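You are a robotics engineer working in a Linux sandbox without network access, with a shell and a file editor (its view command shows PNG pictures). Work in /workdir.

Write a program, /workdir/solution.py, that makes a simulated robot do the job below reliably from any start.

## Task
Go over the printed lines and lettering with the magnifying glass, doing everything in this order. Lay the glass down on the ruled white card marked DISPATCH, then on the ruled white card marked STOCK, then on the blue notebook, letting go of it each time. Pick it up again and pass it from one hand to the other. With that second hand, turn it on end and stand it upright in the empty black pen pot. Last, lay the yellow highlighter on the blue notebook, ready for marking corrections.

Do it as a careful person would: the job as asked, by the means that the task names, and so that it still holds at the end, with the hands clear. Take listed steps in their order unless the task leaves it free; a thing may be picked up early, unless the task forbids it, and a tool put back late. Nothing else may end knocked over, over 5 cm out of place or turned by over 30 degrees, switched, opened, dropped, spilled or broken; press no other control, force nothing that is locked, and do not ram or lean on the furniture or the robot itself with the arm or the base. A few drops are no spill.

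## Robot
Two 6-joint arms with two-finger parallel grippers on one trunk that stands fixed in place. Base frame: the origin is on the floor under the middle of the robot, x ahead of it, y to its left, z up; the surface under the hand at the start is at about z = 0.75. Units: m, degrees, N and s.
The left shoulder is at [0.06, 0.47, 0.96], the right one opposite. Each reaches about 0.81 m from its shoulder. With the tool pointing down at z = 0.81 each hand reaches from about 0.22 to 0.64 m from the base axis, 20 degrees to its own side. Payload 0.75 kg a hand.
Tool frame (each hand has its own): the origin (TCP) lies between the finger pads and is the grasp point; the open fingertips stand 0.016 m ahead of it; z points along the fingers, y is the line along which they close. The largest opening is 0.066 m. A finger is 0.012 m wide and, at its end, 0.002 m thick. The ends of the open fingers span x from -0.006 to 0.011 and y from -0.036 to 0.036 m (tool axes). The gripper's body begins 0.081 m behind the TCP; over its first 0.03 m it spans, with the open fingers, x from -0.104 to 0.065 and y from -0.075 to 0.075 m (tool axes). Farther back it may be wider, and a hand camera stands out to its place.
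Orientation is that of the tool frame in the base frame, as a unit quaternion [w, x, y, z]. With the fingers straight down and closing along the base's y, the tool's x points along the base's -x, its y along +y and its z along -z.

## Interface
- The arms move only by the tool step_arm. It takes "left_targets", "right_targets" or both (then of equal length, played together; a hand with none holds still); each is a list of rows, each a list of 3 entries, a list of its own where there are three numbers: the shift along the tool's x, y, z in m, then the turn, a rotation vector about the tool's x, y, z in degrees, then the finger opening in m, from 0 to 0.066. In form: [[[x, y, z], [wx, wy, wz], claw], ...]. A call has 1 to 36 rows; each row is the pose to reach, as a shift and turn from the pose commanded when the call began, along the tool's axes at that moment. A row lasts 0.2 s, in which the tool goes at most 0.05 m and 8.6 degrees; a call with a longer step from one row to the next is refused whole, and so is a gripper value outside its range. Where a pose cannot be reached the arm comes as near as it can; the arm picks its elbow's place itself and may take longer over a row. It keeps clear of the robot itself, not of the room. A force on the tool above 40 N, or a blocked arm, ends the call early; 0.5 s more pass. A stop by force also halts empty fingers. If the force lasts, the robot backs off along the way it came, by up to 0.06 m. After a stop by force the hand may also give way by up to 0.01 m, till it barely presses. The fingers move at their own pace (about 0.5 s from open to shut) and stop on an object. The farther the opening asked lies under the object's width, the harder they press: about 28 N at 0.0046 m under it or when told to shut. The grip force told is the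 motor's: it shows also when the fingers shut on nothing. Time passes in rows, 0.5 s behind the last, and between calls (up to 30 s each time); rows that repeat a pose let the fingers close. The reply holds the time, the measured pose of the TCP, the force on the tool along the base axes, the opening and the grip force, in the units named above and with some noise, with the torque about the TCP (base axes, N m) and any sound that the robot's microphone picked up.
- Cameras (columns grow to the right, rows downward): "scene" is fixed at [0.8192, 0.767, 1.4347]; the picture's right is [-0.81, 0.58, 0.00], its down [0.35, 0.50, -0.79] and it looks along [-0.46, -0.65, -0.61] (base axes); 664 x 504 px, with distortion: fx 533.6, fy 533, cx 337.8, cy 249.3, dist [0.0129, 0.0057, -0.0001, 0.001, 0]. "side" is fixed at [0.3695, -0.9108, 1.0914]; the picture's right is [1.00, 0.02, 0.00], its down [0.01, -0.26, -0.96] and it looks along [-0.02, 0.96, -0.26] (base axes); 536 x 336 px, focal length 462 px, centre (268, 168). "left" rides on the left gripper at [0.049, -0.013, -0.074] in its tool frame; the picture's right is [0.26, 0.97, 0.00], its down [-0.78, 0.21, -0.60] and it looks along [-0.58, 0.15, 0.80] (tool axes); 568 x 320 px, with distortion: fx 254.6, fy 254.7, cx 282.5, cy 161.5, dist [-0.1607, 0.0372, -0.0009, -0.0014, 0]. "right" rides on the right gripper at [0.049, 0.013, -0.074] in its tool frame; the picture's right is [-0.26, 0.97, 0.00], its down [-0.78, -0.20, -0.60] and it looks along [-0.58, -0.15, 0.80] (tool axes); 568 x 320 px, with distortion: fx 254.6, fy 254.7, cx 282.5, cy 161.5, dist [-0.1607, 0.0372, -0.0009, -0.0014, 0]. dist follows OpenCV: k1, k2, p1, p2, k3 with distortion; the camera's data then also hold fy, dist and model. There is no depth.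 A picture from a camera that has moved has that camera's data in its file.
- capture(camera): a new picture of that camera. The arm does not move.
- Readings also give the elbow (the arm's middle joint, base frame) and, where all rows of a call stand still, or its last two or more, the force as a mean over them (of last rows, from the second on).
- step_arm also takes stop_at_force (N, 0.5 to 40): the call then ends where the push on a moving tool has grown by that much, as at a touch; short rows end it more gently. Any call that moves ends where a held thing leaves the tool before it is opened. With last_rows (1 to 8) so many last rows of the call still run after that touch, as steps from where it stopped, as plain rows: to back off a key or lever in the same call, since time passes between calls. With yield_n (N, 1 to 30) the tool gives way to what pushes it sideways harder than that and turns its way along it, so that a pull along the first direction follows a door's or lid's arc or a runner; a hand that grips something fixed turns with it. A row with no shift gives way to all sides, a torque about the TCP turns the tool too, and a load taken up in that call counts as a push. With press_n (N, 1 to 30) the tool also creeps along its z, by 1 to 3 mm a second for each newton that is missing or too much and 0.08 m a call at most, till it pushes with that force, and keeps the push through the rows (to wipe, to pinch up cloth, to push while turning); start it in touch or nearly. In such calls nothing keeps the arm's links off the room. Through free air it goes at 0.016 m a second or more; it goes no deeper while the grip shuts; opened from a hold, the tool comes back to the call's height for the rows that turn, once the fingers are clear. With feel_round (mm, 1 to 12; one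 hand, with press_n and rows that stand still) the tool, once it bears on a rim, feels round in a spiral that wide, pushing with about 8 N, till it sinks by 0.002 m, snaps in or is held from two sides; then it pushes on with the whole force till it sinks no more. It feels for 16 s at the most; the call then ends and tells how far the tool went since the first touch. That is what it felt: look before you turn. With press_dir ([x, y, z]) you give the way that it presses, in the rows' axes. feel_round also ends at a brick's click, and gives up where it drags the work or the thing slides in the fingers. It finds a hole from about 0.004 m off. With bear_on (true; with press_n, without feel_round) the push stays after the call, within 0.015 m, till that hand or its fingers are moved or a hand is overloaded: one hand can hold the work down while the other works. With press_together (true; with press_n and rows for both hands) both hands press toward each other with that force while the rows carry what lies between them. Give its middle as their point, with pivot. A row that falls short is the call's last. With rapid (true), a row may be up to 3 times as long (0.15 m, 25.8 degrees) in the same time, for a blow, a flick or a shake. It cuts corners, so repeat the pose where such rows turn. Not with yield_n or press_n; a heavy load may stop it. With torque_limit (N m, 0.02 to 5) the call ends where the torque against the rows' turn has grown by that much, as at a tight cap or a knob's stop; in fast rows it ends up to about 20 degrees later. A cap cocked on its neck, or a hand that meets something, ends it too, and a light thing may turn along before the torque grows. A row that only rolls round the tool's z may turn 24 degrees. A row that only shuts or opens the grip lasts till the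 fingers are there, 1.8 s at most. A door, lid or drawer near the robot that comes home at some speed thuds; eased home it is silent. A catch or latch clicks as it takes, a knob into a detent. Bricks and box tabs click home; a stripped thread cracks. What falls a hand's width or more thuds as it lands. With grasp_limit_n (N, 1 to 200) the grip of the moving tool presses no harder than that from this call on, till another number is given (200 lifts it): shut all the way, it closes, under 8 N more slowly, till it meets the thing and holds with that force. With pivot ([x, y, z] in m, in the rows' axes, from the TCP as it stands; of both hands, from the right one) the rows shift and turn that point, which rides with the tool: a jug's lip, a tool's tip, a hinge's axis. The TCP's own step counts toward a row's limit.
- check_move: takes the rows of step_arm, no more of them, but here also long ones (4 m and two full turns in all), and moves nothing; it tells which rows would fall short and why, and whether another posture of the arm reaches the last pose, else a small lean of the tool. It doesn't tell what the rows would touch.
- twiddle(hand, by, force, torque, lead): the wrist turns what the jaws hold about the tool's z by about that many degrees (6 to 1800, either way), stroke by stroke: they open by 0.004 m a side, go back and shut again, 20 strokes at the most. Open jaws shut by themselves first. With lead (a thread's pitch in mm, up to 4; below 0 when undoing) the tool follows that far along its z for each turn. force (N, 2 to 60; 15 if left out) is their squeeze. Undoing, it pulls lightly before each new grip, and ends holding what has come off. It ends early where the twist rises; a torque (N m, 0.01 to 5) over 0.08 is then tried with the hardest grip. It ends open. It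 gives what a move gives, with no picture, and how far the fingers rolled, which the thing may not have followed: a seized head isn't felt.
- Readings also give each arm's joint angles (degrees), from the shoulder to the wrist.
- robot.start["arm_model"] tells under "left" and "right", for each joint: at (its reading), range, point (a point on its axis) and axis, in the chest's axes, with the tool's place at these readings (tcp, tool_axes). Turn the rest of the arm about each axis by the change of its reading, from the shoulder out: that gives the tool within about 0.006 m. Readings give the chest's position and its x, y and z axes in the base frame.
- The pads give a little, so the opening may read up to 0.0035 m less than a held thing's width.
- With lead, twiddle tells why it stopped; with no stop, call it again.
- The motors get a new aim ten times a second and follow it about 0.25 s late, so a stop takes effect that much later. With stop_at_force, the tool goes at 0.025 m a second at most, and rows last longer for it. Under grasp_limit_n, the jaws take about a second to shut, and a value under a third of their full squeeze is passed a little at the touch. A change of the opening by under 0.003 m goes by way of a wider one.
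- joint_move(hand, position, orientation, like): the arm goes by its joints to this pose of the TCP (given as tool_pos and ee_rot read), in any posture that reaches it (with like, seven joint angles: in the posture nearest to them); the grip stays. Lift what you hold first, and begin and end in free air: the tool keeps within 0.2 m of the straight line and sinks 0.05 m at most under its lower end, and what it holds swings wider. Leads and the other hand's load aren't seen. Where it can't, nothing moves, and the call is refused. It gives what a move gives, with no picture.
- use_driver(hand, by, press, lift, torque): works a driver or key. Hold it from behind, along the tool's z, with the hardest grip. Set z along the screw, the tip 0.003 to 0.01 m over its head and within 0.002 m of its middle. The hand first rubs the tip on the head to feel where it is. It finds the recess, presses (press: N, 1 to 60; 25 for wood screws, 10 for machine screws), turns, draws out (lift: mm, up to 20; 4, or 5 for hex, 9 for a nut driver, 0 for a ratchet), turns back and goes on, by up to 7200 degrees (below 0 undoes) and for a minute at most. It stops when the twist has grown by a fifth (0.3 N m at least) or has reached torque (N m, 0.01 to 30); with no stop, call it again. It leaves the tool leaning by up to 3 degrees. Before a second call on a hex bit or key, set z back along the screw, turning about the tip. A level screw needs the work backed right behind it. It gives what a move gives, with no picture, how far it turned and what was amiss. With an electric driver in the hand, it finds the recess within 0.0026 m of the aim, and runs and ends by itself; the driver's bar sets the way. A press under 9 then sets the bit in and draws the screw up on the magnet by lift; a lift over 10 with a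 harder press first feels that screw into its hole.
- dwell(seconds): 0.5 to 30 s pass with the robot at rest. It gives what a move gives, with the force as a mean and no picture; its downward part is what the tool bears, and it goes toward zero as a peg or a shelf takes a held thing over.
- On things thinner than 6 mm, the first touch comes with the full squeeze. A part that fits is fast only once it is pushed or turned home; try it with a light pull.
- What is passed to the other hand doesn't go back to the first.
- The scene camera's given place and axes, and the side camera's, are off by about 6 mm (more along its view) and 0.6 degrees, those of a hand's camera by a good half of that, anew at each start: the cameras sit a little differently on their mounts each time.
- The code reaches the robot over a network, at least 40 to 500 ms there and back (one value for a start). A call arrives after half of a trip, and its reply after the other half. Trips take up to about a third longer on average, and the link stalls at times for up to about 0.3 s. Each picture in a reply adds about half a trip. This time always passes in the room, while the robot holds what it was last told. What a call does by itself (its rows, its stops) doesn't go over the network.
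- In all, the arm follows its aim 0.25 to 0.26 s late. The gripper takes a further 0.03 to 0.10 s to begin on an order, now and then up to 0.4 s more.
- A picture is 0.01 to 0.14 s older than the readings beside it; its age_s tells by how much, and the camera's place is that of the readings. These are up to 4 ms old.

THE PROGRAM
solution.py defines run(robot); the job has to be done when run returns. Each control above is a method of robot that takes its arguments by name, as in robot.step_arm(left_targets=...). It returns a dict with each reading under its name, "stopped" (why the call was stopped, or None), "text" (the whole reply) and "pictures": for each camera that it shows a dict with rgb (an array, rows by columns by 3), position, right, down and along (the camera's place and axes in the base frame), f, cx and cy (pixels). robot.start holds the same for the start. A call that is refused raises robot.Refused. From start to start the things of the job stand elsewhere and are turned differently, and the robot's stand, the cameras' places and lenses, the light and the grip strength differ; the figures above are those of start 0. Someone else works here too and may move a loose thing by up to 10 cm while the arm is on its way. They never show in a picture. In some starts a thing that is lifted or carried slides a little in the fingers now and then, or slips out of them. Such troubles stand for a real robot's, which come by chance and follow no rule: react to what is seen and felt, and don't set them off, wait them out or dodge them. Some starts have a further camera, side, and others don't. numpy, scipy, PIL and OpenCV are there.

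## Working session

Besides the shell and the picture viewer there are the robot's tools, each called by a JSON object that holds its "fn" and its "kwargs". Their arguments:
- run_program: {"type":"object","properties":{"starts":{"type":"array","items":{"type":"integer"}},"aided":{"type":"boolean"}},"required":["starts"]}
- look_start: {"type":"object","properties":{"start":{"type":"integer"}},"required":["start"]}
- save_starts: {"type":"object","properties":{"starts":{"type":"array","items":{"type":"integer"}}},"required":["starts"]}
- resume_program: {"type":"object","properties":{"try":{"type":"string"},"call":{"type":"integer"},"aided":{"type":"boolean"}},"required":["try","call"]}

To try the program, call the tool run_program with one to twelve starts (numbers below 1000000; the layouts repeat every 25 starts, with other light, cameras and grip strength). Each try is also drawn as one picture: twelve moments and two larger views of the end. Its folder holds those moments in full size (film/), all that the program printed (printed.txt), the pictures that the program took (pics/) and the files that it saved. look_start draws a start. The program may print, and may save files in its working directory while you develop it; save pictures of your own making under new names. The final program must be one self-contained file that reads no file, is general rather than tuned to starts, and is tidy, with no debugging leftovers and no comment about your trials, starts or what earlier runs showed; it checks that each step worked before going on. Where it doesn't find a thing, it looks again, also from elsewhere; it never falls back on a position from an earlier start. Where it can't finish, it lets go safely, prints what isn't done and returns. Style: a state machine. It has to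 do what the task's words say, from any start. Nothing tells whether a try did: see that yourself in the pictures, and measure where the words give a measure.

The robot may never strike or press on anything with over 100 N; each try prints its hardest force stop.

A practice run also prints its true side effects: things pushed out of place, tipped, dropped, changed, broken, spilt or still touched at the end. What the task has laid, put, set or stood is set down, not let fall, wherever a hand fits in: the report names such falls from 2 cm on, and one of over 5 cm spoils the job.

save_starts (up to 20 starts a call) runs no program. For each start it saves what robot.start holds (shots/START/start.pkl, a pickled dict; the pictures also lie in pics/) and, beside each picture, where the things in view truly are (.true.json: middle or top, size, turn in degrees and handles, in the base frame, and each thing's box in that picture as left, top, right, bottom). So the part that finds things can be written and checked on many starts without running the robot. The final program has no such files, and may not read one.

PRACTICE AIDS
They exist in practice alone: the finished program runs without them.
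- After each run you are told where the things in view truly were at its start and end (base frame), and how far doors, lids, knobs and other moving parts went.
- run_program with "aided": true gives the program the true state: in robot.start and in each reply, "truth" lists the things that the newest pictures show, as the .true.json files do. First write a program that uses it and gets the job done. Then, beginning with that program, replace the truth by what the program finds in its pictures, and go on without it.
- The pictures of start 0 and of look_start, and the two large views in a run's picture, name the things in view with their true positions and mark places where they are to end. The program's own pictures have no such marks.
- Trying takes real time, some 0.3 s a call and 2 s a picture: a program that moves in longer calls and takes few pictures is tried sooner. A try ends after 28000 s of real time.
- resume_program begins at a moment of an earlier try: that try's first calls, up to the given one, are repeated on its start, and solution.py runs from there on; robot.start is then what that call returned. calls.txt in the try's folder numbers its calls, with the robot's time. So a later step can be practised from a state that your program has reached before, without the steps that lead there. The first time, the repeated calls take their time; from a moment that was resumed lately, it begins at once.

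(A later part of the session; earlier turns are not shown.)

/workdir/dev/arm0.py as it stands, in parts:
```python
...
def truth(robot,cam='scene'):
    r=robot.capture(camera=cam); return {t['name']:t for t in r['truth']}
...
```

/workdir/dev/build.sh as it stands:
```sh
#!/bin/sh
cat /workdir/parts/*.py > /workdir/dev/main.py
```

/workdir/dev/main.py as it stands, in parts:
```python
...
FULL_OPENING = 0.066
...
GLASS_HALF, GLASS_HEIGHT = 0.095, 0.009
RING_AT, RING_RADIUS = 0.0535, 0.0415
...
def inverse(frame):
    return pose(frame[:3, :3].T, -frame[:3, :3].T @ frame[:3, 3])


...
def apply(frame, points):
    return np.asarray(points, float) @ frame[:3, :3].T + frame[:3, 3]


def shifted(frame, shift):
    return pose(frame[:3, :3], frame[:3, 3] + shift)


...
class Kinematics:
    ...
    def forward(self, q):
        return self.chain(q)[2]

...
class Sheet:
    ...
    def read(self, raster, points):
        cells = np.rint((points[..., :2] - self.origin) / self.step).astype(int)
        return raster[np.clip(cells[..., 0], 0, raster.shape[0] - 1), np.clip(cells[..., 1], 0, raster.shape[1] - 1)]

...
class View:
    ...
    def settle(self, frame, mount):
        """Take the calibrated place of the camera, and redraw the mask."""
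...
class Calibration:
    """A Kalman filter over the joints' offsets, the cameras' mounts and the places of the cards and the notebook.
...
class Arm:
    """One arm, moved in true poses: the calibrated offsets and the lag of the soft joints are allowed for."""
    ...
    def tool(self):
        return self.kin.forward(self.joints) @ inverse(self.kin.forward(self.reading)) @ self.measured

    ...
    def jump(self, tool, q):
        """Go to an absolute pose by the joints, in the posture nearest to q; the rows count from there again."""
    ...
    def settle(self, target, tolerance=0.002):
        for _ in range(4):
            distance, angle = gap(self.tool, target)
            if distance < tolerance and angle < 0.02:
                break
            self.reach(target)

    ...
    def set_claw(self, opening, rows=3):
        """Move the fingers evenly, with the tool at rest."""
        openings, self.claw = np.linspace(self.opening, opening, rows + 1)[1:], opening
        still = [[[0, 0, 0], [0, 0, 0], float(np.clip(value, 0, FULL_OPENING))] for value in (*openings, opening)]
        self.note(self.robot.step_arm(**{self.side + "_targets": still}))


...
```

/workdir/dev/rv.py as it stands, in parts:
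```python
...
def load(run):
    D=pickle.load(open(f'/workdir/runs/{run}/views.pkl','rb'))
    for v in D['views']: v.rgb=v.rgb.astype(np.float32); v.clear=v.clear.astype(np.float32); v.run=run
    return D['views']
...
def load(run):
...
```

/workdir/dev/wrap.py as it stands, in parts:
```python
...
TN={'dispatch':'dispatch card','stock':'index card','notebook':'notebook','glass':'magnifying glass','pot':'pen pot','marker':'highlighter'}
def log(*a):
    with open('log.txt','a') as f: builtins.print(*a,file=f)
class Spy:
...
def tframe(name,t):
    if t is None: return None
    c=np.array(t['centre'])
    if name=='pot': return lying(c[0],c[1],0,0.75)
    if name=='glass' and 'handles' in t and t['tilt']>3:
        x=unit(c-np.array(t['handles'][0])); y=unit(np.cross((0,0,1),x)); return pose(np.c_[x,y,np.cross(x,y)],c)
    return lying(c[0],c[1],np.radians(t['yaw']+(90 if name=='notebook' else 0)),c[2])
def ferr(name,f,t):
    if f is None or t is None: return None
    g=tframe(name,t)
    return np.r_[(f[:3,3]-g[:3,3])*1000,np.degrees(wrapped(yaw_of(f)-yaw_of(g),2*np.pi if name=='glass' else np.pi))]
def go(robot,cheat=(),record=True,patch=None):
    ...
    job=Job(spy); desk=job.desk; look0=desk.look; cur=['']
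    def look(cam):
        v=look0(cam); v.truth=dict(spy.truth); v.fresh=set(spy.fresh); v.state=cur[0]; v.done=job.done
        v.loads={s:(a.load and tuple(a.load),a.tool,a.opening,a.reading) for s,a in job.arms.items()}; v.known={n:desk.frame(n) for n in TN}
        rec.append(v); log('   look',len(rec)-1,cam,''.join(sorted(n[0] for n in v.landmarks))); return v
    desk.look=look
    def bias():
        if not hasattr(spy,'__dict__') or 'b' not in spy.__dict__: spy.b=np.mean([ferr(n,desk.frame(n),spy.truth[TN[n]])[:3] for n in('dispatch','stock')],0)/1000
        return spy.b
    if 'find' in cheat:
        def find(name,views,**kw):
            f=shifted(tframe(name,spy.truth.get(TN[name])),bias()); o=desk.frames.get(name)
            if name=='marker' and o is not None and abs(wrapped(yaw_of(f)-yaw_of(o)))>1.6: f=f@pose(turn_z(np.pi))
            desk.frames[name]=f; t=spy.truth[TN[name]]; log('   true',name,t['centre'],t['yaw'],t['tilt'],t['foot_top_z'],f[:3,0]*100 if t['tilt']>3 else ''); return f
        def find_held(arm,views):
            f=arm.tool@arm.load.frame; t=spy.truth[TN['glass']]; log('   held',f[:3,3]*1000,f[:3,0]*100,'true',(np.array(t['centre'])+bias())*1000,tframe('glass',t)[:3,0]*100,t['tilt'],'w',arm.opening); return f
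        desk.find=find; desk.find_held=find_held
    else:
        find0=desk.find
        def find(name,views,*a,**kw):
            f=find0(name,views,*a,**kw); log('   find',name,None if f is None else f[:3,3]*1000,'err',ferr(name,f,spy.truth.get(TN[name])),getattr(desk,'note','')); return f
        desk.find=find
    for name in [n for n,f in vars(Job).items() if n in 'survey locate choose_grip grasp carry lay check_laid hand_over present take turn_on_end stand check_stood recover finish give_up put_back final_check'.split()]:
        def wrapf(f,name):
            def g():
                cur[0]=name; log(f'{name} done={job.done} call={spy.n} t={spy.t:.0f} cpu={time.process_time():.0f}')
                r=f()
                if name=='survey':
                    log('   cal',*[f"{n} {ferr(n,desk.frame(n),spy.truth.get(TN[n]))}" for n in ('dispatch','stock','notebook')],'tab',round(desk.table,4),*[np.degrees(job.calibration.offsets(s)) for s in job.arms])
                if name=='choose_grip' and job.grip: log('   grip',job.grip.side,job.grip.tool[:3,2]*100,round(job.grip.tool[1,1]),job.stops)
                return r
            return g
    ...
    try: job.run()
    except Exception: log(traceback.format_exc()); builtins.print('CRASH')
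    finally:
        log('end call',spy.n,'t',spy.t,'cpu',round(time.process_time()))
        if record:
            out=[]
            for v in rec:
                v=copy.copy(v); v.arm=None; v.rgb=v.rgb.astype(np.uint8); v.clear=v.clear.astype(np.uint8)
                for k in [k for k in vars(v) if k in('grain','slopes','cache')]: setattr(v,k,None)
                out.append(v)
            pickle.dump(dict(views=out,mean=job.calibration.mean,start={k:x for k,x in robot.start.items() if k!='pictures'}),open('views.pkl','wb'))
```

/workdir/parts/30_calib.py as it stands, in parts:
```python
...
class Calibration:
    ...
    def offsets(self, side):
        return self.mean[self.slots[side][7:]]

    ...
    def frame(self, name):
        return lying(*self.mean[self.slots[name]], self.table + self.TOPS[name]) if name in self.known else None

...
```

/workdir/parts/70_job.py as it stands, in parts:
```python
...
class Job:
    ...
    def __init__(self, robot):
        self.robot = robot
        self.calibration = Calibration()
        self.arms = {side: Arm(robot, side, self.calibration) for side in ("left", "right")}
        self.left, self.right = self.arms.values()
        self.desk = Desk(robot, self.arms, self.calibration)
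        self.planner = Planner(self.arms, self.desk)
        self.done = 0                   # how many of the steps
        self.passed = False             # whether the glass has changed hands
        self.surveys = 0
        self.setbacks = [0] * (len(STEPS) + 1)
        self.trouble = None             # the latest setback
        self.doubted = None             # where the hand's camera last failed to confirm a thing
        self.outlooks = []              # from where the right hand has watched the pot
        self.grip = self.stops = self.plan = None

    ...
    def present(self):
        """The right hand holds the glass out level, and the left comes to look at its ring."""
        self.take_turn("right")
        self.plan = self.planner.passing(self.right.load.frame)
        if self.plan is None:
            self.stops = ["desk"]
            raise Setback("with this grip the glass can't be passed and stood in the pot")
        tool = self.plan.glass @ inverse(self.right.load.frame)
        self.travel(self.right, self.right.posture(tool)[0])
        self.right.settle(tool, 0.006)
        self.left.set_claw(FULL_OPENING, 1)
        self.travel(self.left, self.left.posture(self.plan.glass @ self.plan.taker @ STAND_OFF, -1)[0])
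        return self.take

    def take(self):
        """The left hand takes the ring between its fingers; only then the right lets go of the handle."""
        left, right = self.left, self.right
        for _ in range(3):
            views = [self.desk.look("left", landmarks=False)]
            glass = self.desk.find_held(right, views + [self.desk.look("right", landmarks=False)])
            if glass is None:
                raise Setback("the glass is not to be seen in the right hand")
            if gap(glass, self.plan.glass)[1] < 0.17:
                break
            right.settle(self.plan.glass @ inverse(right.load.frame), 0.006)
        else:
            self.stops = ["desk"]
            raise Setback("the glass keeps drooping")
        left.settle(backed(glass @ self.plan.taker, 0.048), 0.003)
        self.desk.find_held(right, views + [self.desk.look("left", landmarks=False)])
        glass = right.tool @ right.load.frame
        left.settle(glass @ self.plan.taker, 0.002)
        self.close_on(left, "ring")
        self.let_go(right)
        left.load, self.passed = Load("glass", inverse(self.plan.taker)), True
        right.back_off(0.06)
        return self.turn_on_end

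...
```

```bash
cd /workdir; python - <<'E'
import re
p='parts/70_job.py'; s=open(p).read()
s=s.replace('''        self.right.settle(tool, 0.006)
        self.left.set_claw(FULL_OPENING, 1)
''','''        self.right.settle(tool, 0.006)
        self.overview = self.desk.look("scene", landmarks=False)
        self.left.set_claw(FULL_OPENING, 1)
''')
s=s.replace('''        for _ in range(3):
            views = [self.desk.look("left", landmarks=False)]
            glass = self.desk.find_held(right, views + [self.desk.look("right", landmarks=False)])
''','''        for _ in range(3):
            views = [self.desk.look("left", landmarks=False), self.overview]
            glass = self.desk.find_held(right, views + [self.desk.look("right", landmarks=False)])
''')
s=s.replace('''            right.settle(self.plan.glass @ inverse(right.load.frame), 0.006)
        else:''','''            right.settle(self.plan.glass @ inverse(right.load.frame), 0.006)
            self.overview = self.desk.look("scene", landmarks=False)
        else:''')
s=s.replace("self.grip = self.stops = self.plan = None","self.grip = self.stops = self.plan = self.overview = None")
open(p,'w').write(s)
p='dev/wrap.py'; s=open(p).read()
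s=s.replace("def look(cam):\n        v=look0(cam);","def look(cam,landmarks=True):\n        v=look0(cam,landmarks);")
a=s.index("    if 'find' in cheat:"); b=s.index("    for name in [n for n,f in vars(Job)")
s=s[:a]+'''    def sbias():
        try: return bias()
        except Exception: return np.zeros(3)
    find0=desk.find; held0=desk.find_held; pot0=desk.find_in_pot
    def find(name,views,*a,**kw):
        f=find0(name,views,*a,**kw); t=spy.truth.get(TN[name]); log('   find',name,None if f is None else f[:3,3]*1000,'err',ferr(name,f,t),'' if t is None else (t['centre'],t.get('tilt')) if f is None or t.get('tilt',0)>3 else ''); return f
    def herr(f):
        t=spy.truth.get(TN['glass'])
        if f is None or t is None: return None
        g=shifted(tframe('glass',t),sbias()); e=np.array([apply(f,(x,0,0))-apply(g,(x,0,0)) for x in (-GLASS_HALF,RING_AT)])*1000
        return f'tip {e[0]} ring {e[1]} tilt {t["tilt"]}'
    def find_held(arm,views):
        p=arm.tool@arm.load.frame; f=held0(arm,views); log('   held prior',herr(p),'| fit',herr(f),'w',arm.opening); return f
    def find_in_pot(views):
        f=pot0(views); log('   inpot',herr(f)); return f
    desk.find=find; desk.find_held=find_held; desk.find_in_pot=find_in_pot
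'''+s[b:]
s=s.replace("hand_over present take turn_on_end stand","present take turn_on_end aim stand")
s=s.replace("""                r=f()
                if name=='survey':
                    log('   cal',*[f"{n} {ferr(n,desk.frame(n),spy.truth.get(TN[n]))}" for n in ('dispatch','stock','notebook')],'tab',round(desk.table,4),*[np.degrees(job.calibration.offsets(s)) for s in job.arms])
""","""                r=f()
                if name=='survey':
                    log('   cal',*[f"{n} {ferr(n,desk.frame(n),spy.truth.get(TN[n]))}" for n in ('dispatch','stock','notebook')],'tab',round(desk.table,4),*[np.degrees(job.calibration.offsets(s)) for s in job.arms]); sbias()
""")
s=s.replace("""        rec.append(v); log(""","""        rec.append(v)
        for o in rec[:-4]: o.grains={}
        log(""")
s=s.replace("if k in('grain','slopes','cache')]","if k in('grain','grains','slopes','cache')]")
open(p,'w').write(s)
E
cat > solution.py <<'E'
import sys; sys.path.insert(0,'/workdir/dev')
import wrap
def run(robot): wrap.go(robot)
E
sh dev/build.sh; cd dev; python -c "import wrap"; ls /workdir/runs | tail -3; du -sh /workdir/runs; df -h /workdir | tail -1; sed -n 14,60p wrap.py | head -5
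```

```text
011_start5
011_start7
011_start9
577M	/workdir/runs
/dev/vda        252G  2.1G   80G   3% /
            o=s.truth.get(n)
            if o and n!='magnifying glass' and 'staples' not in n and not (n=='highlighter' and max(t['centre'][2],o['centre'][2])>0.79) and 'centre' in t and np.linalg.norm(np.subtract(o['centre'],t['centre']))>0.004: log('   ! moved',n,o['centre'],o.get('yaw'),'->',t['centre'],t.get('yaw'))
            s.truth[n]=t
    def __getattr__(s,k):
        f=getattr(s.r,k)
```

{"fn": "run_program", "kwargs": {"starts": [0,1], "aided": true}}

```text
start 0: the program ran to its end; ended at 378 s after 212 calls; force stops 0; side effects: none; picture: runs/012_start0/film.png
truly, at the start (base frame, m): magnifying glass middle [0.34, 0.123, 0.759], turned 58.0 degrees; dispatch card middle [0.587, 0.184, 0.75], turned 82.0 degrees; index card middle [0.385, 0.265, 0.75], turned -136.0 degrees; notebook middle [0.39, -0.12, 0.756], turned -90.0 degrees; pen pot middle [0.647, 0.425, 0.799], turned 120.0 degrees; highlighter middle [0.273, -0.301, 0.758], turned 1.0 degrees; letter scale tare button middle [0.529, -0.07, 0.769], slid to -0.0 (shut 0.0, open 0.002); letter scale middle [0.615, -0.015, 0.759], turned -90.0 degrees; strip of staples middle [0.697, 0.173, 0.753], turned -90.0 degrees
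truly, at the end (base frame, m): magnifying glass middle [0.63, 0.439, 0.841], turned 138.0 degrees; dispatch card middle [0.585, 0.188, 0.75], turned 82.0 degrees; index card middle [0.385, 0.265, 0.75], turned -137.0 degrees; notebook middle [0.39, -0.12, 0.756], turned -90.0 degrees; pen pot middle [0.648, 0.424, 0.799], turned 120.0 degrees; highlighter middle [0.395, -0.122, 0.771], turned 166.0 degrees
truly, parts that move: letter scale tare button slides from 0 (shut) to 2 (open) mm: -0 at the start, -0 to -0 on the way, -0 at the end
The job is done.

start 1: the program ran to its end; ended at 484 s after 233 calls; force stops 0; side effects: magnifier is still touched; magnifier does not stay where it was left; picture: runs/012_start1/film.png
truly, at the start (base frame, m): magnifying glass middle [0.379, 0.069, 0.759], turned 157.0 degrees; dispatch card middle [0.611, 0.241, 0.75], turned -4.0 degrees; index card middle [0.353, 0.302, 0.75], turned 174.0 degrees; notebook middle [0.422, -0.148, 0.756], turned 90.0 degrees; pen pot middle [0.604, 0.383, 0.799], turned -23.0 degrees; highlighter middle [0.323, -0.314, 0.758], turned 61.0 degrees; letter scale tare button middle [0.579, -0.07, 0.769], slid to -0.0 (shut 0.0, open 0.002); letter scale middle [0.665, -0.015, 0.759], turned -90.0 degrees
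truly, at the end (base frame, m): magnifying glass middle [0.653, 0.041, 1.041], turned 117.0 degrees; dispatch card middle [0.61, 0.24, 0.75], turned -4.0 degrees; index card middle [0.354, 0.302, 0.75], turned 174.0 degrees; notebook middle [0.42, -0.149, 0.756], turned 90.0 degrees; pen pot middle [0.604, 0.383, 0.799], turned -23.0 degrees; highlighter middle [0.323, -0.314, 0.758], turned 61.0 degrees; letter scale middle [0.665, -0.015, 0.759], turned -90.0 degrees; strip of staples middle [0.752, 0.146, 0.753], turned -90.0 degrees; strip of staples middle [0.747, 0.173, 0.753], turned -90.0 degrees; open staple box middle [0.755, 0.16, 0.755], turned -90.0 degrees; letter scale tare button middle [0.579, -0.07, 0.769], slid to -0.0 (shut 0.0, open 0.002); strip of staples middle [0.761, 0.173, 0.753], turned -90.0 degrees; rubber stamp middle [0.835, -0.035, 0.789], turned -78.0 degrees; ink pad middle [0.885, 0.08, 0.758], turned -90.0 degrees
truly, parts that move: letter scale tare button slides from 0 (shut) to 2 (open) mm: -0 at the start, -0 to -0 on the way, -0 at the end; socket switch turns from -7 (shut) to 7 (open) degrees: -7 at the start, -7 to -7 on the way, -7 at the end
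Setback: the glass slipped out of the left hand
Setback: the glass slipped out of the left hand
Setback: it found no way there; nothing moved
Setback: it found no way there; nothing moved
Setback: it found no way there; nothing moved
Setback: it found no way there; nothing moved
Setback: it found no way there; nothing moved
Setback: it found no way there; nothing moved
Setback: it found no way there; nothing moved
Setback: it found no way there; nothing moved
Setback: it found no way there; nothing moved
Setback: it found no way there; nothing moved
Setback: it found no way there; nothing moved
Not done: passing the magnifying glass to the other hand and standing it in the pen pot.
Not done: laying the highlighter on the notebook.
```

```bash
cd /workdir/runs; cat 012_start0/log.txt | cut -c1-230
```

```text
survey done=0 call=0 t=0 cpu=1
   look 0 scene dns
   look 1 right dns
   look 2 right n
   look 3 right n
   look 4 right n
   look 5 right n
   look 6 left s
   look 7 left dns
   look 8 left dns
   look 9 left dn
   look 10 left ds
   look 11 left ds
   look 12 scene dns
   find pot [641.6 426.6 751.5] err [-5.4  1.6  1.5  0. ] 
   find glass [340.2 119.9 761.3] err [ 0.2 -3.1  2.3  6.5] 
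   find marker [ 269.1 -298.8  762.3] err [-3.9  2.2  4.3 -0.3] 
   cal dispatch [-5.2  1.8  2.4  0.5] stock [-5.1  1.2  2.4  0.1] notebook [-3.9 -1.4  8.6  0.1] tab 0.7521 [ 0.1 -0.1 -0.1 -0.7  1.7  0.1] [-1.  -0.3 -0.6  3.1  2.2 -0. ]
locate done=0 call=28 t=59 cpu=52
   look 13 left s
   find glass [336.4 121.5 759.9] err [-3.6 -1.5  0.9  2.1] 
choose_grip done=0 call=30 t=91 cpu=55
   grip left [ 20.8   0.  -97.8] 1 ['dispatch', 'stock', 'notebook']
grasp done=0 call=30 t=91 cpu=55
   look 14 left s
   find glass [339.1 121.  758.8] err [-0.9 -2.  -0.2  5.5] 
   lower left 50.0/-5 36.4/-2 22.4/-0 4.3/-3 0.1/-2 err [0.4 2.8 0.1] 0.6 q [ 56  40  90 -11  56 127]
   claw left 0.0492 -> 0.0167
carry done=0 call=41 t=109 cpu=57
   look 15 left d
   look 16 scene ds
   find pot [642.2 427.3 752.6] err [-4.8  2.3  2.6  0. ] 
lay done=0 call=44 t=114 cpu=61
   lower left 48.8/-5 33.4/-4 15.1/-7 5.9/-6 2.0/-4 -0.0/-4 err [-0.3 -0.2 -0. ] 0.2 q [ 27  51  65   6  50 -21]
   claw left 0.0166 -> 0.0223
check_laid done=0 call=54 t=130 cpu=61
   look 17 left d
   find glass [572.4 194.1 761.1] err [-6.6  4.1  2.1 -0.2] 
choose_grip done=1 call=56 t=132 cpu=63
   grip left [ 20.8   0.  -97.8] 1 ['stock', 'notebook']
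grasp done=1 call=56 t=132 cpu=64
   look 18 left d
   find glass [573.1 193.6 759.5] err [-5.9  3.6  0.5 -0.2] 
   lower left 51.4/-4 36.4/-3 21.2/-2 5.2/-2 -0.7/-3 err [ 0.   0.1 -0.7] 0.3 q [ 27  51  66   5  51 -20]
   claw left 0.0505 -> 0.017
carry done=1 call=67 t=150 cpu=66
   look 19 left 
   look 20 scene dns
   find pot [642.  426.9 752.4] err [-5.   1.9  2.4  0. ] 
lay done=1 call=70 t=154 cpu=70
   lower left 49.8/-4 36.8/-1 21.0/-1 5.2/-1 0.1/-1 err [-0.1  0.2  0.1] 0.3 q [  24   30  110   16   45 -122]
   claw left 0.017 -> 0.0229
check_laid done=1 call=79 t=171 cpu=70
   look 21 left s
   find glass [383.2 271.7 760.2] err [-4.8  1.7  1.2  0.4] 
choose_grip done=2 call=81 t=173 cpu=72
   grip left [ 58.8   0.  -80.9] 1 ['notebook']
grasp done=2 call=81 t=173 cpu=73
   look 22 left s
   find glass [385.3 273.2 761.6] err [-2.7  3.2  2.6  0.9] 
   lower left 50.0/-2 35.4/-1 19.4/-1 4.5/-1 0.4/-1 err [-1.   0.4  0.4] 0.4 q [  14   38  101   34   63 -141]
   claw left 0.0498 -> 0.0173
carry done=2 call=92 t=192 cpu=74
   look 23 left 
   look 24 scene dns
   find pot [641.1 426.4 754. ] err [-5.9  1.4  4.   0. ] 
lay done=2 call=97 t=200 cpu=78
   lower left 48.1/-6 26.1/-12 9.2/-13 5.6/-12 3.3/-9 2.6/-6 1.3/-15 err [ 0.6 -1.6  1.3] 0.5 q [ 65  56  60 -22  29  36]
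   claw left 0.0173 -> 0.0232
check_laid done=2 call=108 t=217 cpu=78
   look 25 left n
   find glass [ 385.1 -121.1  776.6] err [-7.9  4.9  4.6 -0.5] 
choose_grip done=3 call=110 t=218 cpu=81
   grip right [   0.    0. -100.] 1 []
grasp done=3 call=110 t=218 cpu=81
   look 26 right 
   find glass [ 387.7 -125.9  774.6] err [-5.3  0.1  2.6 -1. ] 
   lower right 53.6/-2 37.9/-2 22.5/-1 4.2/-4 -0.8/-4 err [-1.  -1.8 -0.8] 0.3 q [47 38 89  0 52 89]
   claw right 0.0499 -> 0.0167
present done=3 call=122 t=241 cpu=83
   look 27 scene 
take done=3 call=131 t=256 cpu=83
   look 28 left 
   look 29 right 
   held prior tip [-0.7  0.5 -2.3] ring [ 0.6 -0.3 -2.6] tilt 3 | fit tip [ 2.5 -1.5 -5.1] ring [ 0.5 -0.5 -1.2] tilt 3 w 0.0167
   look 30 left 
   held prior tip [ 2.5 -1.5 -7.1] ring [ 0.5 -0.5 -3.2] tilt 3 | fit tip [ -1.8   0.7 -12.7] ring [ 0.1 -0.7 -3.6] tilt 3 w 0.0167
   claw left 0.0657 -> 0.0128
   claw right 0.0167 -> 0.0229
turn_on_end done=3 call=146 t=272 cpu=86
   look 31 scene dns
   find pot [641.1 426.5 754.2] err [-5.9  1.5  4.2  0. ] 
aim done=3 call=154 t=290 cpu=88
   look 32 right 
   look 33 scene 
   find pot [640.5 425.1 751.9] err [-6.5  0.1  1.9  0. ] 
   held prior tip [-2.7  2.8 -2.3] ring [ 0.6  2.9 -2.3] tilt 90 | fit tip [-2.6 -3.  -1.9] ring [ 0.   1.3 -1.9] tilt 90 w 0.0123
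stand done=3 call=156 t=290 cpu=90
   lower left 73.4/-13 51.4/-19 38.5/-16 23.7/-15 18.2/-4 6.2/-3 -0.5/-3 err [-1.3 -1.3 -0.5] 0.1 q [  -6   30   74 -142  -57  112]
   look 34 right 
   look 35 scene 
   find pot [640.9 425.5 751.8] err [-6.1  0.5  1.8  0. ] 
   held prior tip [-2.  -2.8 -1. ] ring [ 1.1  1.7 -1. ] tilt 90 | fit tip [-3.1 -3.  -1. ] ring [ 0.3  1.2 -1. ] tilt 90 w 0.0123
   lower left 28.2/-4 12.0/-4 8.8/-0 8.5/8 8.9/-5 err [0.  0.2 8.9] 0.2 q [  -6   32   78 -139  -52  108]
   claw left 0.0123 -> 0.0182
check_stood done=3 call=174 t=315 cpu=92
   look 36 right 
   look 37 scene 
   find pot [641.2 424.7 751.9] err [-6.8  0.7  1.9  0. ] 
   inpot tip [-1.6 -2.6 -1.2] ring [ 0.7  0.1 -1.3] tilt 91
locate done=4 call=179 t=322 cpu=94
   look 38 right 
   find marker [ 268.  -299.5  760.7] err [-5.   1.5  2.7 -0.2] 
choose_grip done=4 call=181 t=326 cpu=96
   grip right [-50.    0.  -86.6] 1 ['notebook']
grasp done=4 call=181 t=326 cpu=96
   look 39 right 
   find marker [ 277.3 -300.4  759.2] err [ 4.3  0.6  1.2 -0.4] 
   lower right 53.9/-2 37.0/-2 22.5/-1 6.7/-1 -0.4/-1 err [-2.1 -0.2 -0.4] 0.6 q [ 29  30 118  12  60  16]
   claw right 0.0501 -> 0.0147
carry done=4 call=192 t=344 cpu=98
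   look 40 right n
   look 41 scene dns
   find pot [641.6 425.8 754. ] err [-6.4  1.8  4.   0. ] 
lay done=4 call=198 t=354 cpu=102
   lower right 52.6/-2 36.6/-2 19.6/-3 4.9/-3 0.2/-3 err [0.1 1.2 0.2] 0.5 q [ 60  36 100 -47  42 -74]
   claw right 0.0147 -> 0.0204
check_laid done=4 call=207 t=368 cpu=102
   look 42 right dn
   find marker [ 383.9 -117.9  773.1] err [-11.1   4.1   2.1  -0. ] 
finish done=5 call=209 t=370 cpu=104
   look 43 scene dns
   find marker [ 387.5 -124.5  773.6] err [-7.5 -2.5  2.6 -0.4] 
PRINT The job is done.
end call 212 t 378.0 cpu 106
```

```bash
cd /workdir/runs; sed -n '/done=3/,$p' 012_start1/log.txt | cut -c1-230 | head -120
```

```text
choose_grip done=3 call=154 t=344 cpu=91
   grip right [   0.    0. -100.] 1 []
grasp done=3 call=154 t=344 cpu=91
   look 30 right n
   find glass [ 411.1 -133.6  765.1] err [-0.9 -5.6 -6.9 -2.6] 
   lower right 55.7/-3 37.4/-5 19.5/-7 6.1/-6 3.0/-3 2.9/-0 3.0/-7 err [ 1.5 -0.2  3. ] 0.4 q [43 40 84  3 54 88]
   claw right 0.0496 -> 0.0164
present done=3 call=168 t=372 cpu=93
   look 31 scene 
take done=3 call=177 t=391 cpu=93
   look 32 left 
   look 33 right 
   held prior tip [-5.   6.9 -6.6] ring [ 1.8  5.3 -8.2] tilt 2 | fit tip [  0.3   0.7 -12.7] ring [-1.6  0.6 -1.2] tilt 2 w 0.0164
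   look 34 left 
   held prior tip [  0.3   0.7 -13.7] ring [-1.6  0.6 -2.2] tilt 2 | fit tip [ -7.5   2.6 -12.8] ring [-1.7  0.9 -2.1] tilt 2 w 0.0164
   claw left 0.0653 -> 0.013
   claw right 0.0164 -> 0.0223
turn_on_end done=3 call=188 t=408 cpu=96
   look 35 scene dns
   find pot [602.5 383.8 752.9] err [-1.5  0.8  2.9  0. ] 
PRINT Setback: it found no way there; nothing moved
recover done=3 call=192 t=419 cpu=98
   claw left 0.0122 -> 0.0122
turn_on_end done=3 call=196 t=426 cpu=98
   look 36 scene dns
   find pot [602.4 383.5 753.2] err [-1.6  0.5  3.2  0. ] 
PRINT Setback: it found no way there; nothing moved
recover done=3 call=197 t=426 cpu=101
   claw left 0.0122 -> 0.0122
turn_on_end done=3 call=199 t=433 cpu=101
   look 37 scene dns
   find pot [602.3 383.5 753.2] err [-1.7  0.5  3.2  0. ] 
PRINT Setback: it found no way there; nothing moved
recover done=3 call=200 t=433 cpu=103
   claw left 0.0122 -> 0.0122
turn_on_end done=3 call=202 t=440 cpu=103
   look 38 scene dns
   find pot [602.2 383.5 753.2] err [-1.8  0.5  3.2  0. ] 
PRINT Setback: it found no way there; nothing moved
recover done=3 call=203 t=440 cpu=105
   claw left 0.0122 -> 0.0122
turn_on_end done=3 call=205 t=446 cpu=105
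   look 39 scene dns
   find pot [602.3 383.5 753.3] err [-1.7  0.5  3.3  0. ] 
PRINT Setback: it found no way there; nothing moved
recover done=3 call=206 t=446 cpu=107
   claw left 0.0122 -> 0.0122
turn_on_end done=3 call=208 t=453 cpu=107
   look 40 scene dns
   find pot [602.2 383.5 753.4] err [-1.8  0.5  3.4  0. ] 
PRINT Setback: it found no way there; nothing moved
recover done=3 call=209 t=453 cpu=109
   claw left 0.0122 -> 0.0122
turn_on_end done=3 call=211 t=460 cpu=109
   look 41 scene dns
   find pot [602.2 383.5 753.8] err [-1.8  0.5  3.8  0. ] 
PRINT Setback: it found no way there; nothing moved
recover done=3 call=212 t=460 cpu=111
   claw left 0.0122 -> 0.0122
turn_on_end done=3 call=214 t=466 cpu=111
   look 42 scene dns
   find pot [602.2 383.5 753.9] err [-1.8  0.5  3.9  0. ] 
PRINT Setback: it found no way there; nothing moved
recover done=3 call=215 t=466 cpu=113
   claw left 0.0122 -> 0.0122
turn_on_end done=3 call=217 t=472 cpu=113
   look 43 scene dns
   find pot [602.2 383.5 754.1] err [-1.8  0.5  4.1  0. ] 
PRINT Setback: it found no way there; nothing moved
recover done=3 call=218 t=472 cpu=116
   claw left 0.0122 -> 0.0122
turn_on_end done=3 call=220 t=480 cpu=116
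   look 44 scene dns
   find pot [602.2 383.5 754.1] err [-1.8  0.5  4.1  0. ] 
PRINT Setback: it found no way there; nothing moved
give_up done=3 call=221 t=480 cpu=118
PRINT Setback: it found no way there; nothing moved
PRINT Not done: passing the magnifying glass to the other hand and standing it in the pen pot.
PRINT Not done: laying the highlighter on the notebook.
end call 222 t 483.6 cpu 118
```

View /workdir/runs/012_start1/film.png

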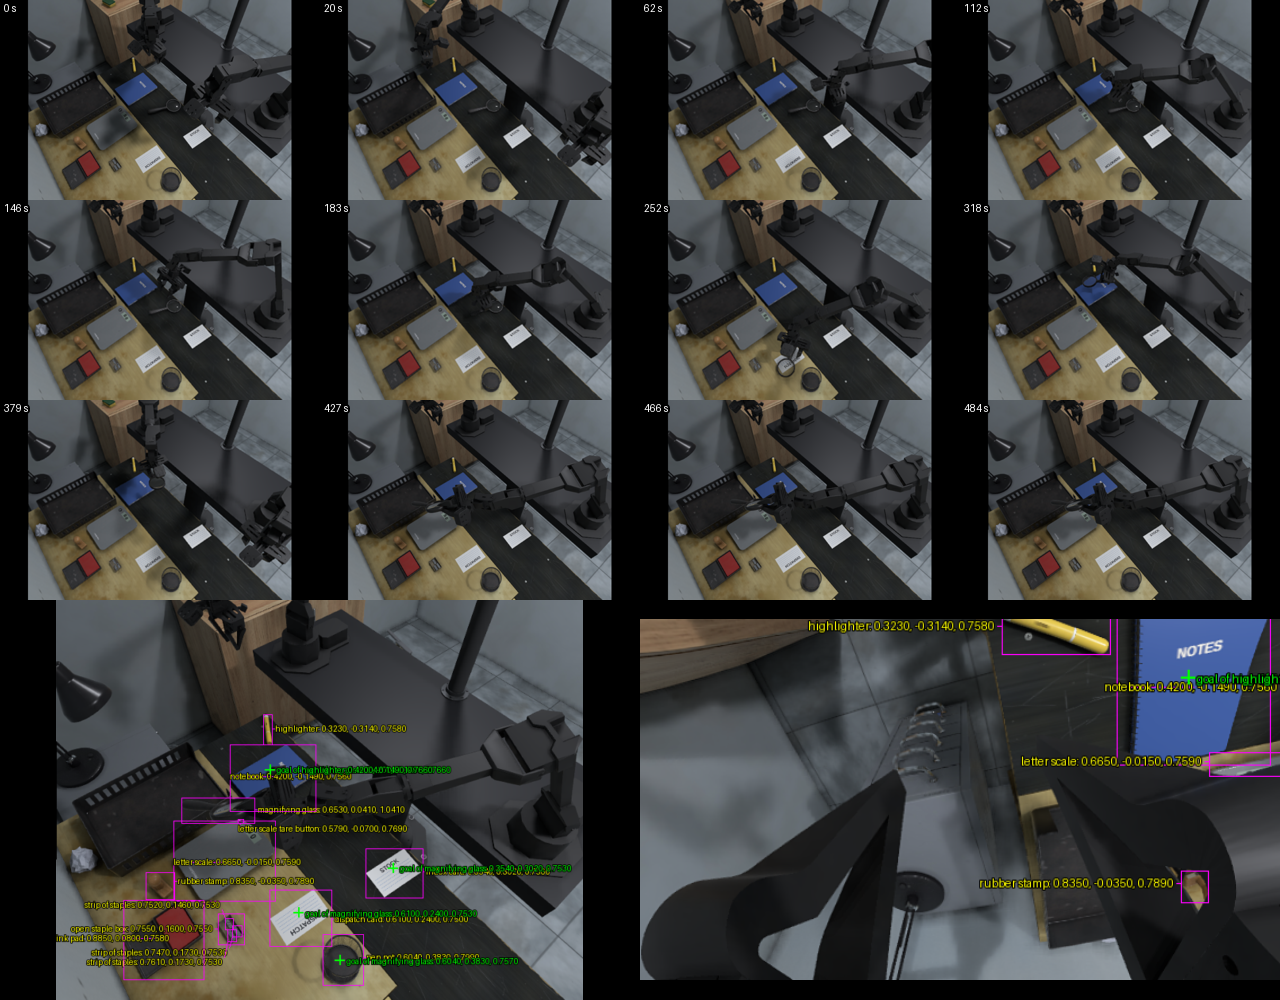

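```bash
cd /workdir/runs; awk '$1>=160 && $1<=200' 012_start1/trace.txt | cut -c1-220; sed -n 185,200p 012_start1/calls.txt | cut -c1-250; echo; awk '$1>=120 && $1<=156' 012_start0/trace.txt | cut -c1-220; grep -n joint_move 012_start0/calls.txt | cut -c1-200;  sed -n '1,/done=1/p' 012_start1/log.txt | cut -c1-200 | sed -n '15,$p'
```

```text
160 right 3 cmd [ 408.6 -124.5  818.2] lag [-0.8  0.4  5.4] [ 0.1  0.1 -0.1] q [43.7 36.7 83.9  2.8 57.7 89.1] qc [ 0.1 -0.7  0.1  0.   0.5  0.3] w 0.05
161 right 3 cmd [ 409.6 -125.7  802.2] lag [-0.4  1.8  7.4] [ 0.4 -0.1  0. ] q [43.5 38.6 84.3  2.8 56.  88.8] qc [ 0.1 -0.7 -0.3  0.1  0.7  0.2] w 0.05
162 right 3 cmd [ 409.9 -124.4  787.7] lag [-0.7  2.8  6.3] [ 0.6 -0.2  0.1] q [43.4 40.2 84.3  2.8 54.4 88.8] qc [ 0.2 -0.7 -0.   0.2  0.2 -0.1] w 0.05
163 right 2 cmd [ 409.7 -123.4  781.7] lag [-2.5  2.8  3.3] [0.5 0.  0.4] q [43.4 40.5 84.3  2.8 53.6 88.7] qc [ 0.3 -0.4  0.2  0.4 -0.1 -0.2] w 0.0505
164 right 1 cmd [ 407.9 -123.3  778.6] lag [-4.4  2.8  0.3] [0.  0.2 0.2] q [43.3 40.5 84.5  3.2 53.3 88. ] qc [ 0.5 -0.2  0.2  0.1  0.   0.3] w 0.0506
165 right 1 cmd [ 407.9 -123.3  785.6] lag [-4.   3.1  7.2] [ 0.2 -0.   0.2] q [43.3 40.4 84.5  3.2 53.5 88.1] qc [ 0.5 -0.8  0.1  0.1  0.7  0.3] w 0.0496
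167 right 5 cmd [ 407.9 -123.3  855.6] lag [ 5.4  9.5 32.7] [ 2.2 -2.3  0.2] q [43.4 35.8 83.4  3.  62.3 88.7] qc [ 0.4 -3.  -1.6 -0.   1.4  0.3] w 0.0164
168 right 2 cmd [ 407.9 -123.3  880.9] lag [ 4.8  8.3 31.4] [ 2.2 -2.3  0.2] q [43.5 33.6 81.6  2.9 66.3 89. ] qc [ 0.3 -2.8 -1.6 -0.   1.2  0.2] w 0.0164
170 right 22 cmd [360.8 -41.6 933.2] lag [-0.6  3.1 13.2] [ 0.9 -0.5  0.7] q [ 54.8  36.1  63.   -0.3  80.8 -19.5] qc [ 0.2 -0.8 -1.1  0.1  0.9 -0.3] w 0.0164
171 right 1 cmd [360.3 -38.4 946.3] lag [-1.7  3.6 19.2] [ 1.3 -1.   0.4] q [ 54.8  36.1  61.6  -0.1  81.9 -20.4] qc [ 0.4 -1.4 -1.1  0.   0.8  0. ] w 0.0164
172 right 1 cmd [359.1 -38.  952.4] lag [-2.3  3.2 24. ] [ 1.9 -1.2  0.1] q [ 55.   36.2  61.3  -0.2  82.1 -20.3] qc [ 0.4 -2.3 -0.6 -0.   0.5  0.5] w 0.0164
175 left 8 cmd [543.8 438.9 955.5] lag [ 2.7 -1.8  1.7] [-0.2 -0.8 -0.1] q [  6.1   5.8 114.6 -20.6  18.5  40.6] qc [ 0.2  0.1 -0.1 -0.9 -0.7  0.9] w 0.0653
177 left 10 cmd [362.8 115.4 923.2] lag [-1.4 -3.4  1.5] [-0.6  0.2 -0.2] q [ 29.1  28.4 127.9 -55.2 -76.1 110.8] qc [ 0.6  0.2 -0.3  0.6 -0.4  0.2] w 0.0653
180 left 3 cmd [380.3  83.1 933. ] lag [ 3.2 -4.3 19.7] [-1.4 -2.1  0.3] q [ 33.8  28.4 123.4 -50.9 -65.9 115.7] qc [ 0.4 -2.  -0.5  0.7  0.4 -0.3] w 0.0653
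181 left 2 cmd [384.8  82.2 951.1] lag [ 4.  -3.1 21.2] [-1.8 -2.6  0.1] q [ 34.1  26.1 123.2 -50.4 -64.4 115.6] qc [ 0.1 -1.8 -0.9  0.4 -0.4 -0.5] w 0.0653
183 left 4 cmd [394.7  35.7 949.2] lag [ 1.8 -3.3  6.6] [-0.9 -0.8 -0.3] q [ 37.7  30.  113.  -51.1 -62.1 118.9] qc [ 0.1 -0.  -1.  -0.1 -0.2 -0. ] w 0.0653
184 left 1 cmd [392.5  35.6 934.6] lag [ 0.9 -2.4  6.1] [-0.7 -0.4 -0.4] q [ 37.8  31.7 112.8 -51.2 -62.2 119.1] qc [ 0.1 -0.2 -0.8 -0.4 -0.2  0.5] w 0.0653
188 right 4 cmd [ 359.4  -37.5 1012.4] lag [-1.7  1.3 19.8] [ 1.5 -0.9 -0.1] q [ 55.2  35.7  49.9  -0.4  93.4 -20.2] qc [ 0.2 -1.2 -1.6  0.2  1.1  0.4] w 0.0504
189 right 11 cmd [ 334.6 -419.2 1039.9] lag [-0.7 -0.6 12.9] [ 0.3 -1.4 -0.6] q [ 10.8 -14.4 111.8  -0.2  82.8  10.4] qc [-0.2 -1.4 -1.1  0.   0.9  0.5] w 0.0504
191 left 3 cmd [440.9  37.6 960.1] lag [ 4.2 -2.2 10.1] [-0.9 -0.9  0.2] q [ 33.7  32.5 103.5 -60.5 -59.  130.4] qc [-0.  -0.3 -1.1  0.2 -0.   0.3] w 0.0122
192 left 9 cmd [624.  115.8 986.7] lag [ 4.4  0.8 14.7] [-0.7 -1.3  0.2] q [ 27.6  34.1  86.9 -45.4 -22.8 100.6] qc [-0.2 -0.6 -1.  -0.1  0.1  0.1] w 0.0122
194 left 7 cmd [ 622.7  114.6 1078.5] lag [-2.   1.6 44.6] [-1.8 -3.7 -0.2] q [ 27.5  29.6  80.1 -81.2 -16.5 138.6] qc [-0.1 -3.  -1.1 -0.1 -0.2 -0.1] w 0.0122
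195 left 3 cmd [ 622.2  114.2 1108.7] lag [-5.3  0.7 43.8] [-2.1 -3.6 -0.3] q [ 27.4  28.2  76.3 -98.6 -16.5 156.5] qc [-0.  -3.1 -0.9  0.8 -0.3 -0.6] w 0.0122
185 403.4 s step_arm
186 404.9 s step_arm
187 406.8 s step_arm
188 408.5 s step_arm
189 411.7 s step_arm
190 412.1 s capture
191 415.9 s step_arm
192 418.6 s step_arm
193 420.8 s step_arm
194 423.3 s step_arm
195 424.8 s step_arm
196 426.5 s step_arm
197 426.9 s capture
198 431.5 s step_arm
199 433.1 s step_arm
200 433.5 s capture

121 right 5 cmd [ 390.4 -119.2  852.5] lag [ 8.4  6.2 27. ] [ 2.3 -2.3 -0.3] q [47.  33.8 86.4  0.  60.9 89.5] qc [-0.3 -2.6 -1.1 -0.1  0.6  0.2] w 0.0167
122 right 2 cmd [ 390.8 -119.2  874.9] lag [ 8.3  5.4 26.8] [ 2.3 -2.3 -0.5] q [47.  31.9 85.   0.  64.3 89.5] qc [-0.3 -2.5 -1.3 -0.2  0.6  0.3] w 0.0167
123 right 19 cmd [361.6 -41.2 927. ] lag [-0.2  2.6  8.8] [ 0.9 -0.7  0.6] q [55.8 36.3 63.  -2.8 80.6 -4.7] qc [ 0.2 -0.8 -0.2 -0.1 -0.2 -0.4] w 0.0167
124 right 1 cmd [361.4 -38.6 935.9] lag [ 0.7  3.5 17.7] [ 1.9 -1.3  0.4] q [56.  36.4 63.  -3.  80.4 -5.3] qc [ 0.2 -1.7 -0.5  0.  -0.1 -0.2] w 0.0167
125 right 1 cmd [362.3 -37.7 944.7] lag [ 1.5  4.  26.3] [ 2.7 -1.8  0.1] q [56.  36.3 62.9 -3.  80.3 -5.4] qc [ 0.1 -2.5 -0.6  0.  -0.1  0.1] w 0.0167
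126 right 1 cmd [363.2 -37.1 953.3] lag [ 1.6  3.6 29.1] [ 2.9 -1.8 -0.3] q [56.1 35.7 63.  -3.  80.1 -5.3] qc [-0.  -2.7 -0.9  0.1  0.2  0.2] w 0.0167
129 left 7 cmd [543.9 422.6 957.1] lag [ 1.6 -0.6 -0.4] [-0.2 -0.6 -0.3] q [  8.1   5.7 114.1 -19.8  18.6  39.4] qc [-0.1  0.2  0.2 -0.3 -1.2  0.2] w 0.0657
131 left 10 cmd [364.5 100.9 929.2] lag [-3.1  0.7 -0.3] [-0.6  0.3 -0.6] q [ 32.7  28.  126.8 -48.9 -74.1 108.4] qc [ 0.   0.3  0.3 -0.2 -1.   0.1] w 0.0657
134 left 3 cmd [387.6  79.8 928.6] lag [ 0.8 -2.3  4.9] [-0.5 -0.7  0.1] q [ 33.8  31.  121.2 -48.2 -71.3 110.2] qc [ 0.2 -0.3 -0.4  0.5 -0.  -0.2] w 0.0657
135 left 1 cmd [391.6  76.9 933.8] lag [ 1.2 -2.5 10.4] [-0.9 -1.5  0.3] q [ 34.   31.  120.5 -47.6 -70.2 110.2] qc [ 0.4 -0.9 -0.3  0.7 -0.  -0.7] w 0.0657
136 left 1 cmd [392.   76.7 939.3] lag [ 0.5 -2.4 15.5] [-1.4 -1.7 -0. ] q [ 34.1  31.  120.5 -47.1 -70.  109.4] qc [ 0.3 -1.4 -0.3  0.5 -0.3 -0.3] w 0.0657
137 left 1 cmd [391.2  76.8 944.4] lag [ 0.9 -2.  18.9] [-1.5 -1.6  0.1] q [ 34.1  31.  120.4 -47.4 -70.5 109.4] qc [ 0.3 -2.  -0.2  0.5 -0.1  0. ] w 0.0657
139 left 4 cmd [401.5  29.3 947.5] lag [ 3.6 -2.1  7.9] [-0.7 -0.6 -0.1] q [ 38.7  32.4 111.7 -46.8 -64.  112. ] qc [-0.1 -0.3 -1.1 -0.4  0.2  0.7] w 0.0657
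140 left 1 cmd [404.2  29.2 936.5] lag [ 4.2 -0.4  6.4] [-0.8 -0.6  0.4] q [ 38.5  33.8 110.5 -48.1 -63.5 113.3] qc [-0.2 -0.3 -0.6  0.2 -0.1  0.1] w 0.0657
141 left 1 cmd [404.7  30.9 935. ] lag [1.7 0.7 6.1] [-0.6 -0.7  0. ] q [ 38.4  34.1 110.4 -47.2 -63.6 113. ] qc [-0.2 -0.5 -0.1  0.  -0.2 -0.2] w 0.0657
142 left 1 cmd [402.3  31.9 934.8] lag [0.7 1.5 6.8] [-0.5 -0.6 -0. ] q [ 38.4  34.1 110.6 -47.5 -63.7 112.6] qc [-0.2 -0.7  0.2 -0.1 -0.3  0. ] w 0.0657
146 right 4 cmd [ 363.5  -37.1 1013.3] lag [ 0.2 -0.8 18.3] [ 1.7 -0.9 -0.1] q [56.2 35.  50.7 -3.  91.7 -5.1] qc [-0.2 -1.7 -0.6  0.1  0.2  0. ] w 0.0501
147 right 11 cmd [ 337.  -424.6 1035.4] lag [-2.1 -7.4  7.4] [ 0.4 -1.9 -0.6] q [ 12.9 -13.4 110.7  -3.   83.4  11.3] qc [-1.4 -2.   0.5 -0.1 -0.4 -0.8] w 0.0501
149 left 4 cmd [ 400.9   31.  1023.8] lag [ 1.3 -0.9 31.2] [-2.5 -2.5 -0.1] q [ 38.4  23.2 110.6 -54.6 -54.7 125.9] qc [-0.1 -2.5 -1.1  0.  -0.2  0.4] w 0.0123
150 left 20 cmd [ 636.5  424.9 1055.5] lag [ 3.  -0.1  8.8] [ 0.1 -1.4  0.1] q [  -5.7   28.2   60.5 -147.1  -70.   123.6] qc [ 0.  -0.2 -0.9  0.2  0.4  0. ] w 0.0123
151 left 1 cmd [ 636.5  424.9 1055.5] lag [ 2.6 -0.8  7.9] [-0.2 -1.2  0.2] q [  -5.7   28.3   60.3 -147.2  -70.   123.6] qc [ 0.  -0.3 -0.7  0.3  0.4  0. ] w 0.0123
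152 left 1 cmd [ 639.2  424.2 1063.5] lag [ 2.5 -1.5 11.6] [-0.2 -1.8 -0.1] q [  -5.7   28.3   59.6 -147.2  -69.9  123.8] qc [ 0.1 -0.5 -0.8  0.5  0.6 -0.1] w 0.0123
153 left 1 cmd [ 639.   423.4 1067.1] lag [ 1.3 -1.5 12.7] [-0.1 -1.9  0.1] q [  -5.7   28.3   59.3 -146.8  -69.7  123.4] qc [ 0.1 -0.8 -0.5  0.3  0.6 -0.1] w 0.0123
154 right 15 cmd [339.2 106.5 971.5] lag [-0.5  2.8 13.4] [ 1.4 -1.   0.3] q [ 67.7  40.6  53.5 -14.4  56.9  22.9] qc [ 0.3 -1.  -0.1 -0.6 -0.6  0.4] w 0.0501
2:2 2.7 s joint_move
4:4 5.1 s joint_move
130:130 252.9 s joint_move
176:176 318.6 s joint_move
   find pot [603.7 382.2 749.4] err [-0.3 -0.8 -0.6  0. ] 
   find glass [378.8  68.8 756.5] err [-0.2 -0.2 -2.5 -1. ] 
   find marker [ 319.5 -313.9  758.9] err [-3.5  0.1  0.9 -0.6] 
   cal dispatch [-1.2 -1.3 -0.  -0.6] stock [-0.5  0.1 -0.  -0.1] notebook [-2.9  1.9  6.2 -0.6] tab 0.7497 [ 0.9  0.1 -0.1 -2.2 -0.1 -1.5] [-0.3 -0.2 -0.1  0.2  1.7 -0.5]
locate done=0 call=28 t=68 cpu=52
   look 13 left s
   find glass [378.4  68.7 759.9] err [-0.6 -0.3  0.9 -0.1] 
choose_grip done=0 call=30 t=102 cpu=54
   grip left [ 20.8   0.  -97.8] 1 ['dispatch', 'stock', 'notebook']
grasp done=0 call=30 t=102 cpu=54
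   look 14 left n
   find glass [379.8  70.2 760.7] err [0.8 1.2 1.7 2.3] 
   lower left 42.6/-9 33.5/-2 17.5/-2 3.2/-4 -1.4/-5 err [-2.1  1.5 -1.4] 0.7 q [  48   54   60    7   76 -152]
   claw left 0.0502 -> 0.017
   stop: 41 stopped in row 5 (left hand): the held thing left the tool; the commanded pose is now the measured one
PRINT Setback: the glass slipped out of the left hand
recover done=0 call=41 t=131 cpu=57
locate done=0 call=44 t=137 cpu=57
   look 15 left ns
   find glass [378.4  74.7 759.1] err [-1.6 -0.3  0.1 -0.9] 
choose_grip done=0 call=47 t=140 cpu=60
   grip left [ 20.8   0.  -97.8] 1 ['dispatch', 'stock', 'notebook']
grasp done=0 call=47 t=140 cpu=60
   look 16 left n
   find glass [380.3  76.5 760.3] err [0.3 1.5 1.3 1.9] 
   lower left 37.7/-15 30.5/-6 18.6/-2 3.7/-3 -2.2/-5 err [-1.6  2.2 -2.2] 0.8 q [  48   53   63    8   74 -151]
   claw left 0.0504 -> 0.0165
   stop: 57 stopped in row 5 (left hand): the held thing left the tool; the commanded pose is now the measured one
PRINT Setback: the glass slipped out of the left hand
recover done=0 call=57 t=163 cpu=62
locate done=0 call=60 t=169 cpu=62
   look 17 left ns
   find glass [374.   83.3 758.9] err [-1.   0.3 -0.1 -0.5] 
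choose_grip done=0 call=63 t=172 cpu=64
   grip left [ 20.8   0.  -97.8] 1 ['dispatch', 'stock', 'notebook']
grasp done=0 call=63 t=172 cpu=65
   look 18 left 
   find glass [375.8  85.1 759.6] err [0.8 2.1 0.6 2.1] 
   lower left 44.3/-9 32.2/-5 17.7/-3 4.3/-4 -0.4/-4 err [ 0.4  0.  -0.4] 0.5 q [  47   51   66    8   73 -150]
   claw left 0.0499 -> 0.0171
carry done=0 call=74 t=194 cpu=67
   look 19 left 
   look 20 scene ns
   find pot [603.  383.6 750.7] err [-1.   0.6  0.7  0. ] 
lay done=0 call=80 t=208 cpu=70
   lower left 44.5/-10 33.6/-4 18.4/-4 2.3/-6 -0.1/-6 err [ 0.8  0.5 -0.1] 0.3 q [26 57 55 -9 63 64]
   claw left 0.0166 -> 0.0227
check_laid done=0 call=89 t=226 cpu=70
   look 21 left d
   find glass [606.2 233.1 756.1] err [ 1.2 -5.9 -2.9  1. ] 
choose_grip done=1 call=91 t=229 cpu=73
```

```bash
cd /workdir; cp solution.py dev/stub.py; cat > solution.py <<'E'
import sys; sys.path.insert(0,'/workdir/dev')
from main import *
np.set_printoptions(suppress=True,precision=1,linewidth=200)
def run(robot):
    cal=Calibration(); a=Arm(robot,'left',cal); a.claw=0
    q0=a.reading.copy(); print(np.degrees(q0), np.degrees(a.kin.limits.T))
    def att(d,like=True):
        q=np.radians(d); 
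        try: a.jump(a.kin.forward(q),q); print('ok',d,np.degrees(a.reading),a.tool[:3,3]*1000); return True
        except robot.Refused as e: print('refused',d,a.kin.forward(q)[:3,3]*1000,e); return False
    d0=np.degrees(q0).round()
    for q5 in (-30,20,35,50):
        d=d0.copy(); d[4]=q5
        if att(d): att(d0)
    for d in ([20,36,73,-38,20,80],[20,26,73,-38,20,80],[20,20,73,-38,30,80],[10,30,60,-20,60,20]):
        if att(np.array(d,float)): att(d0)
E
```

```text
(no output)
```

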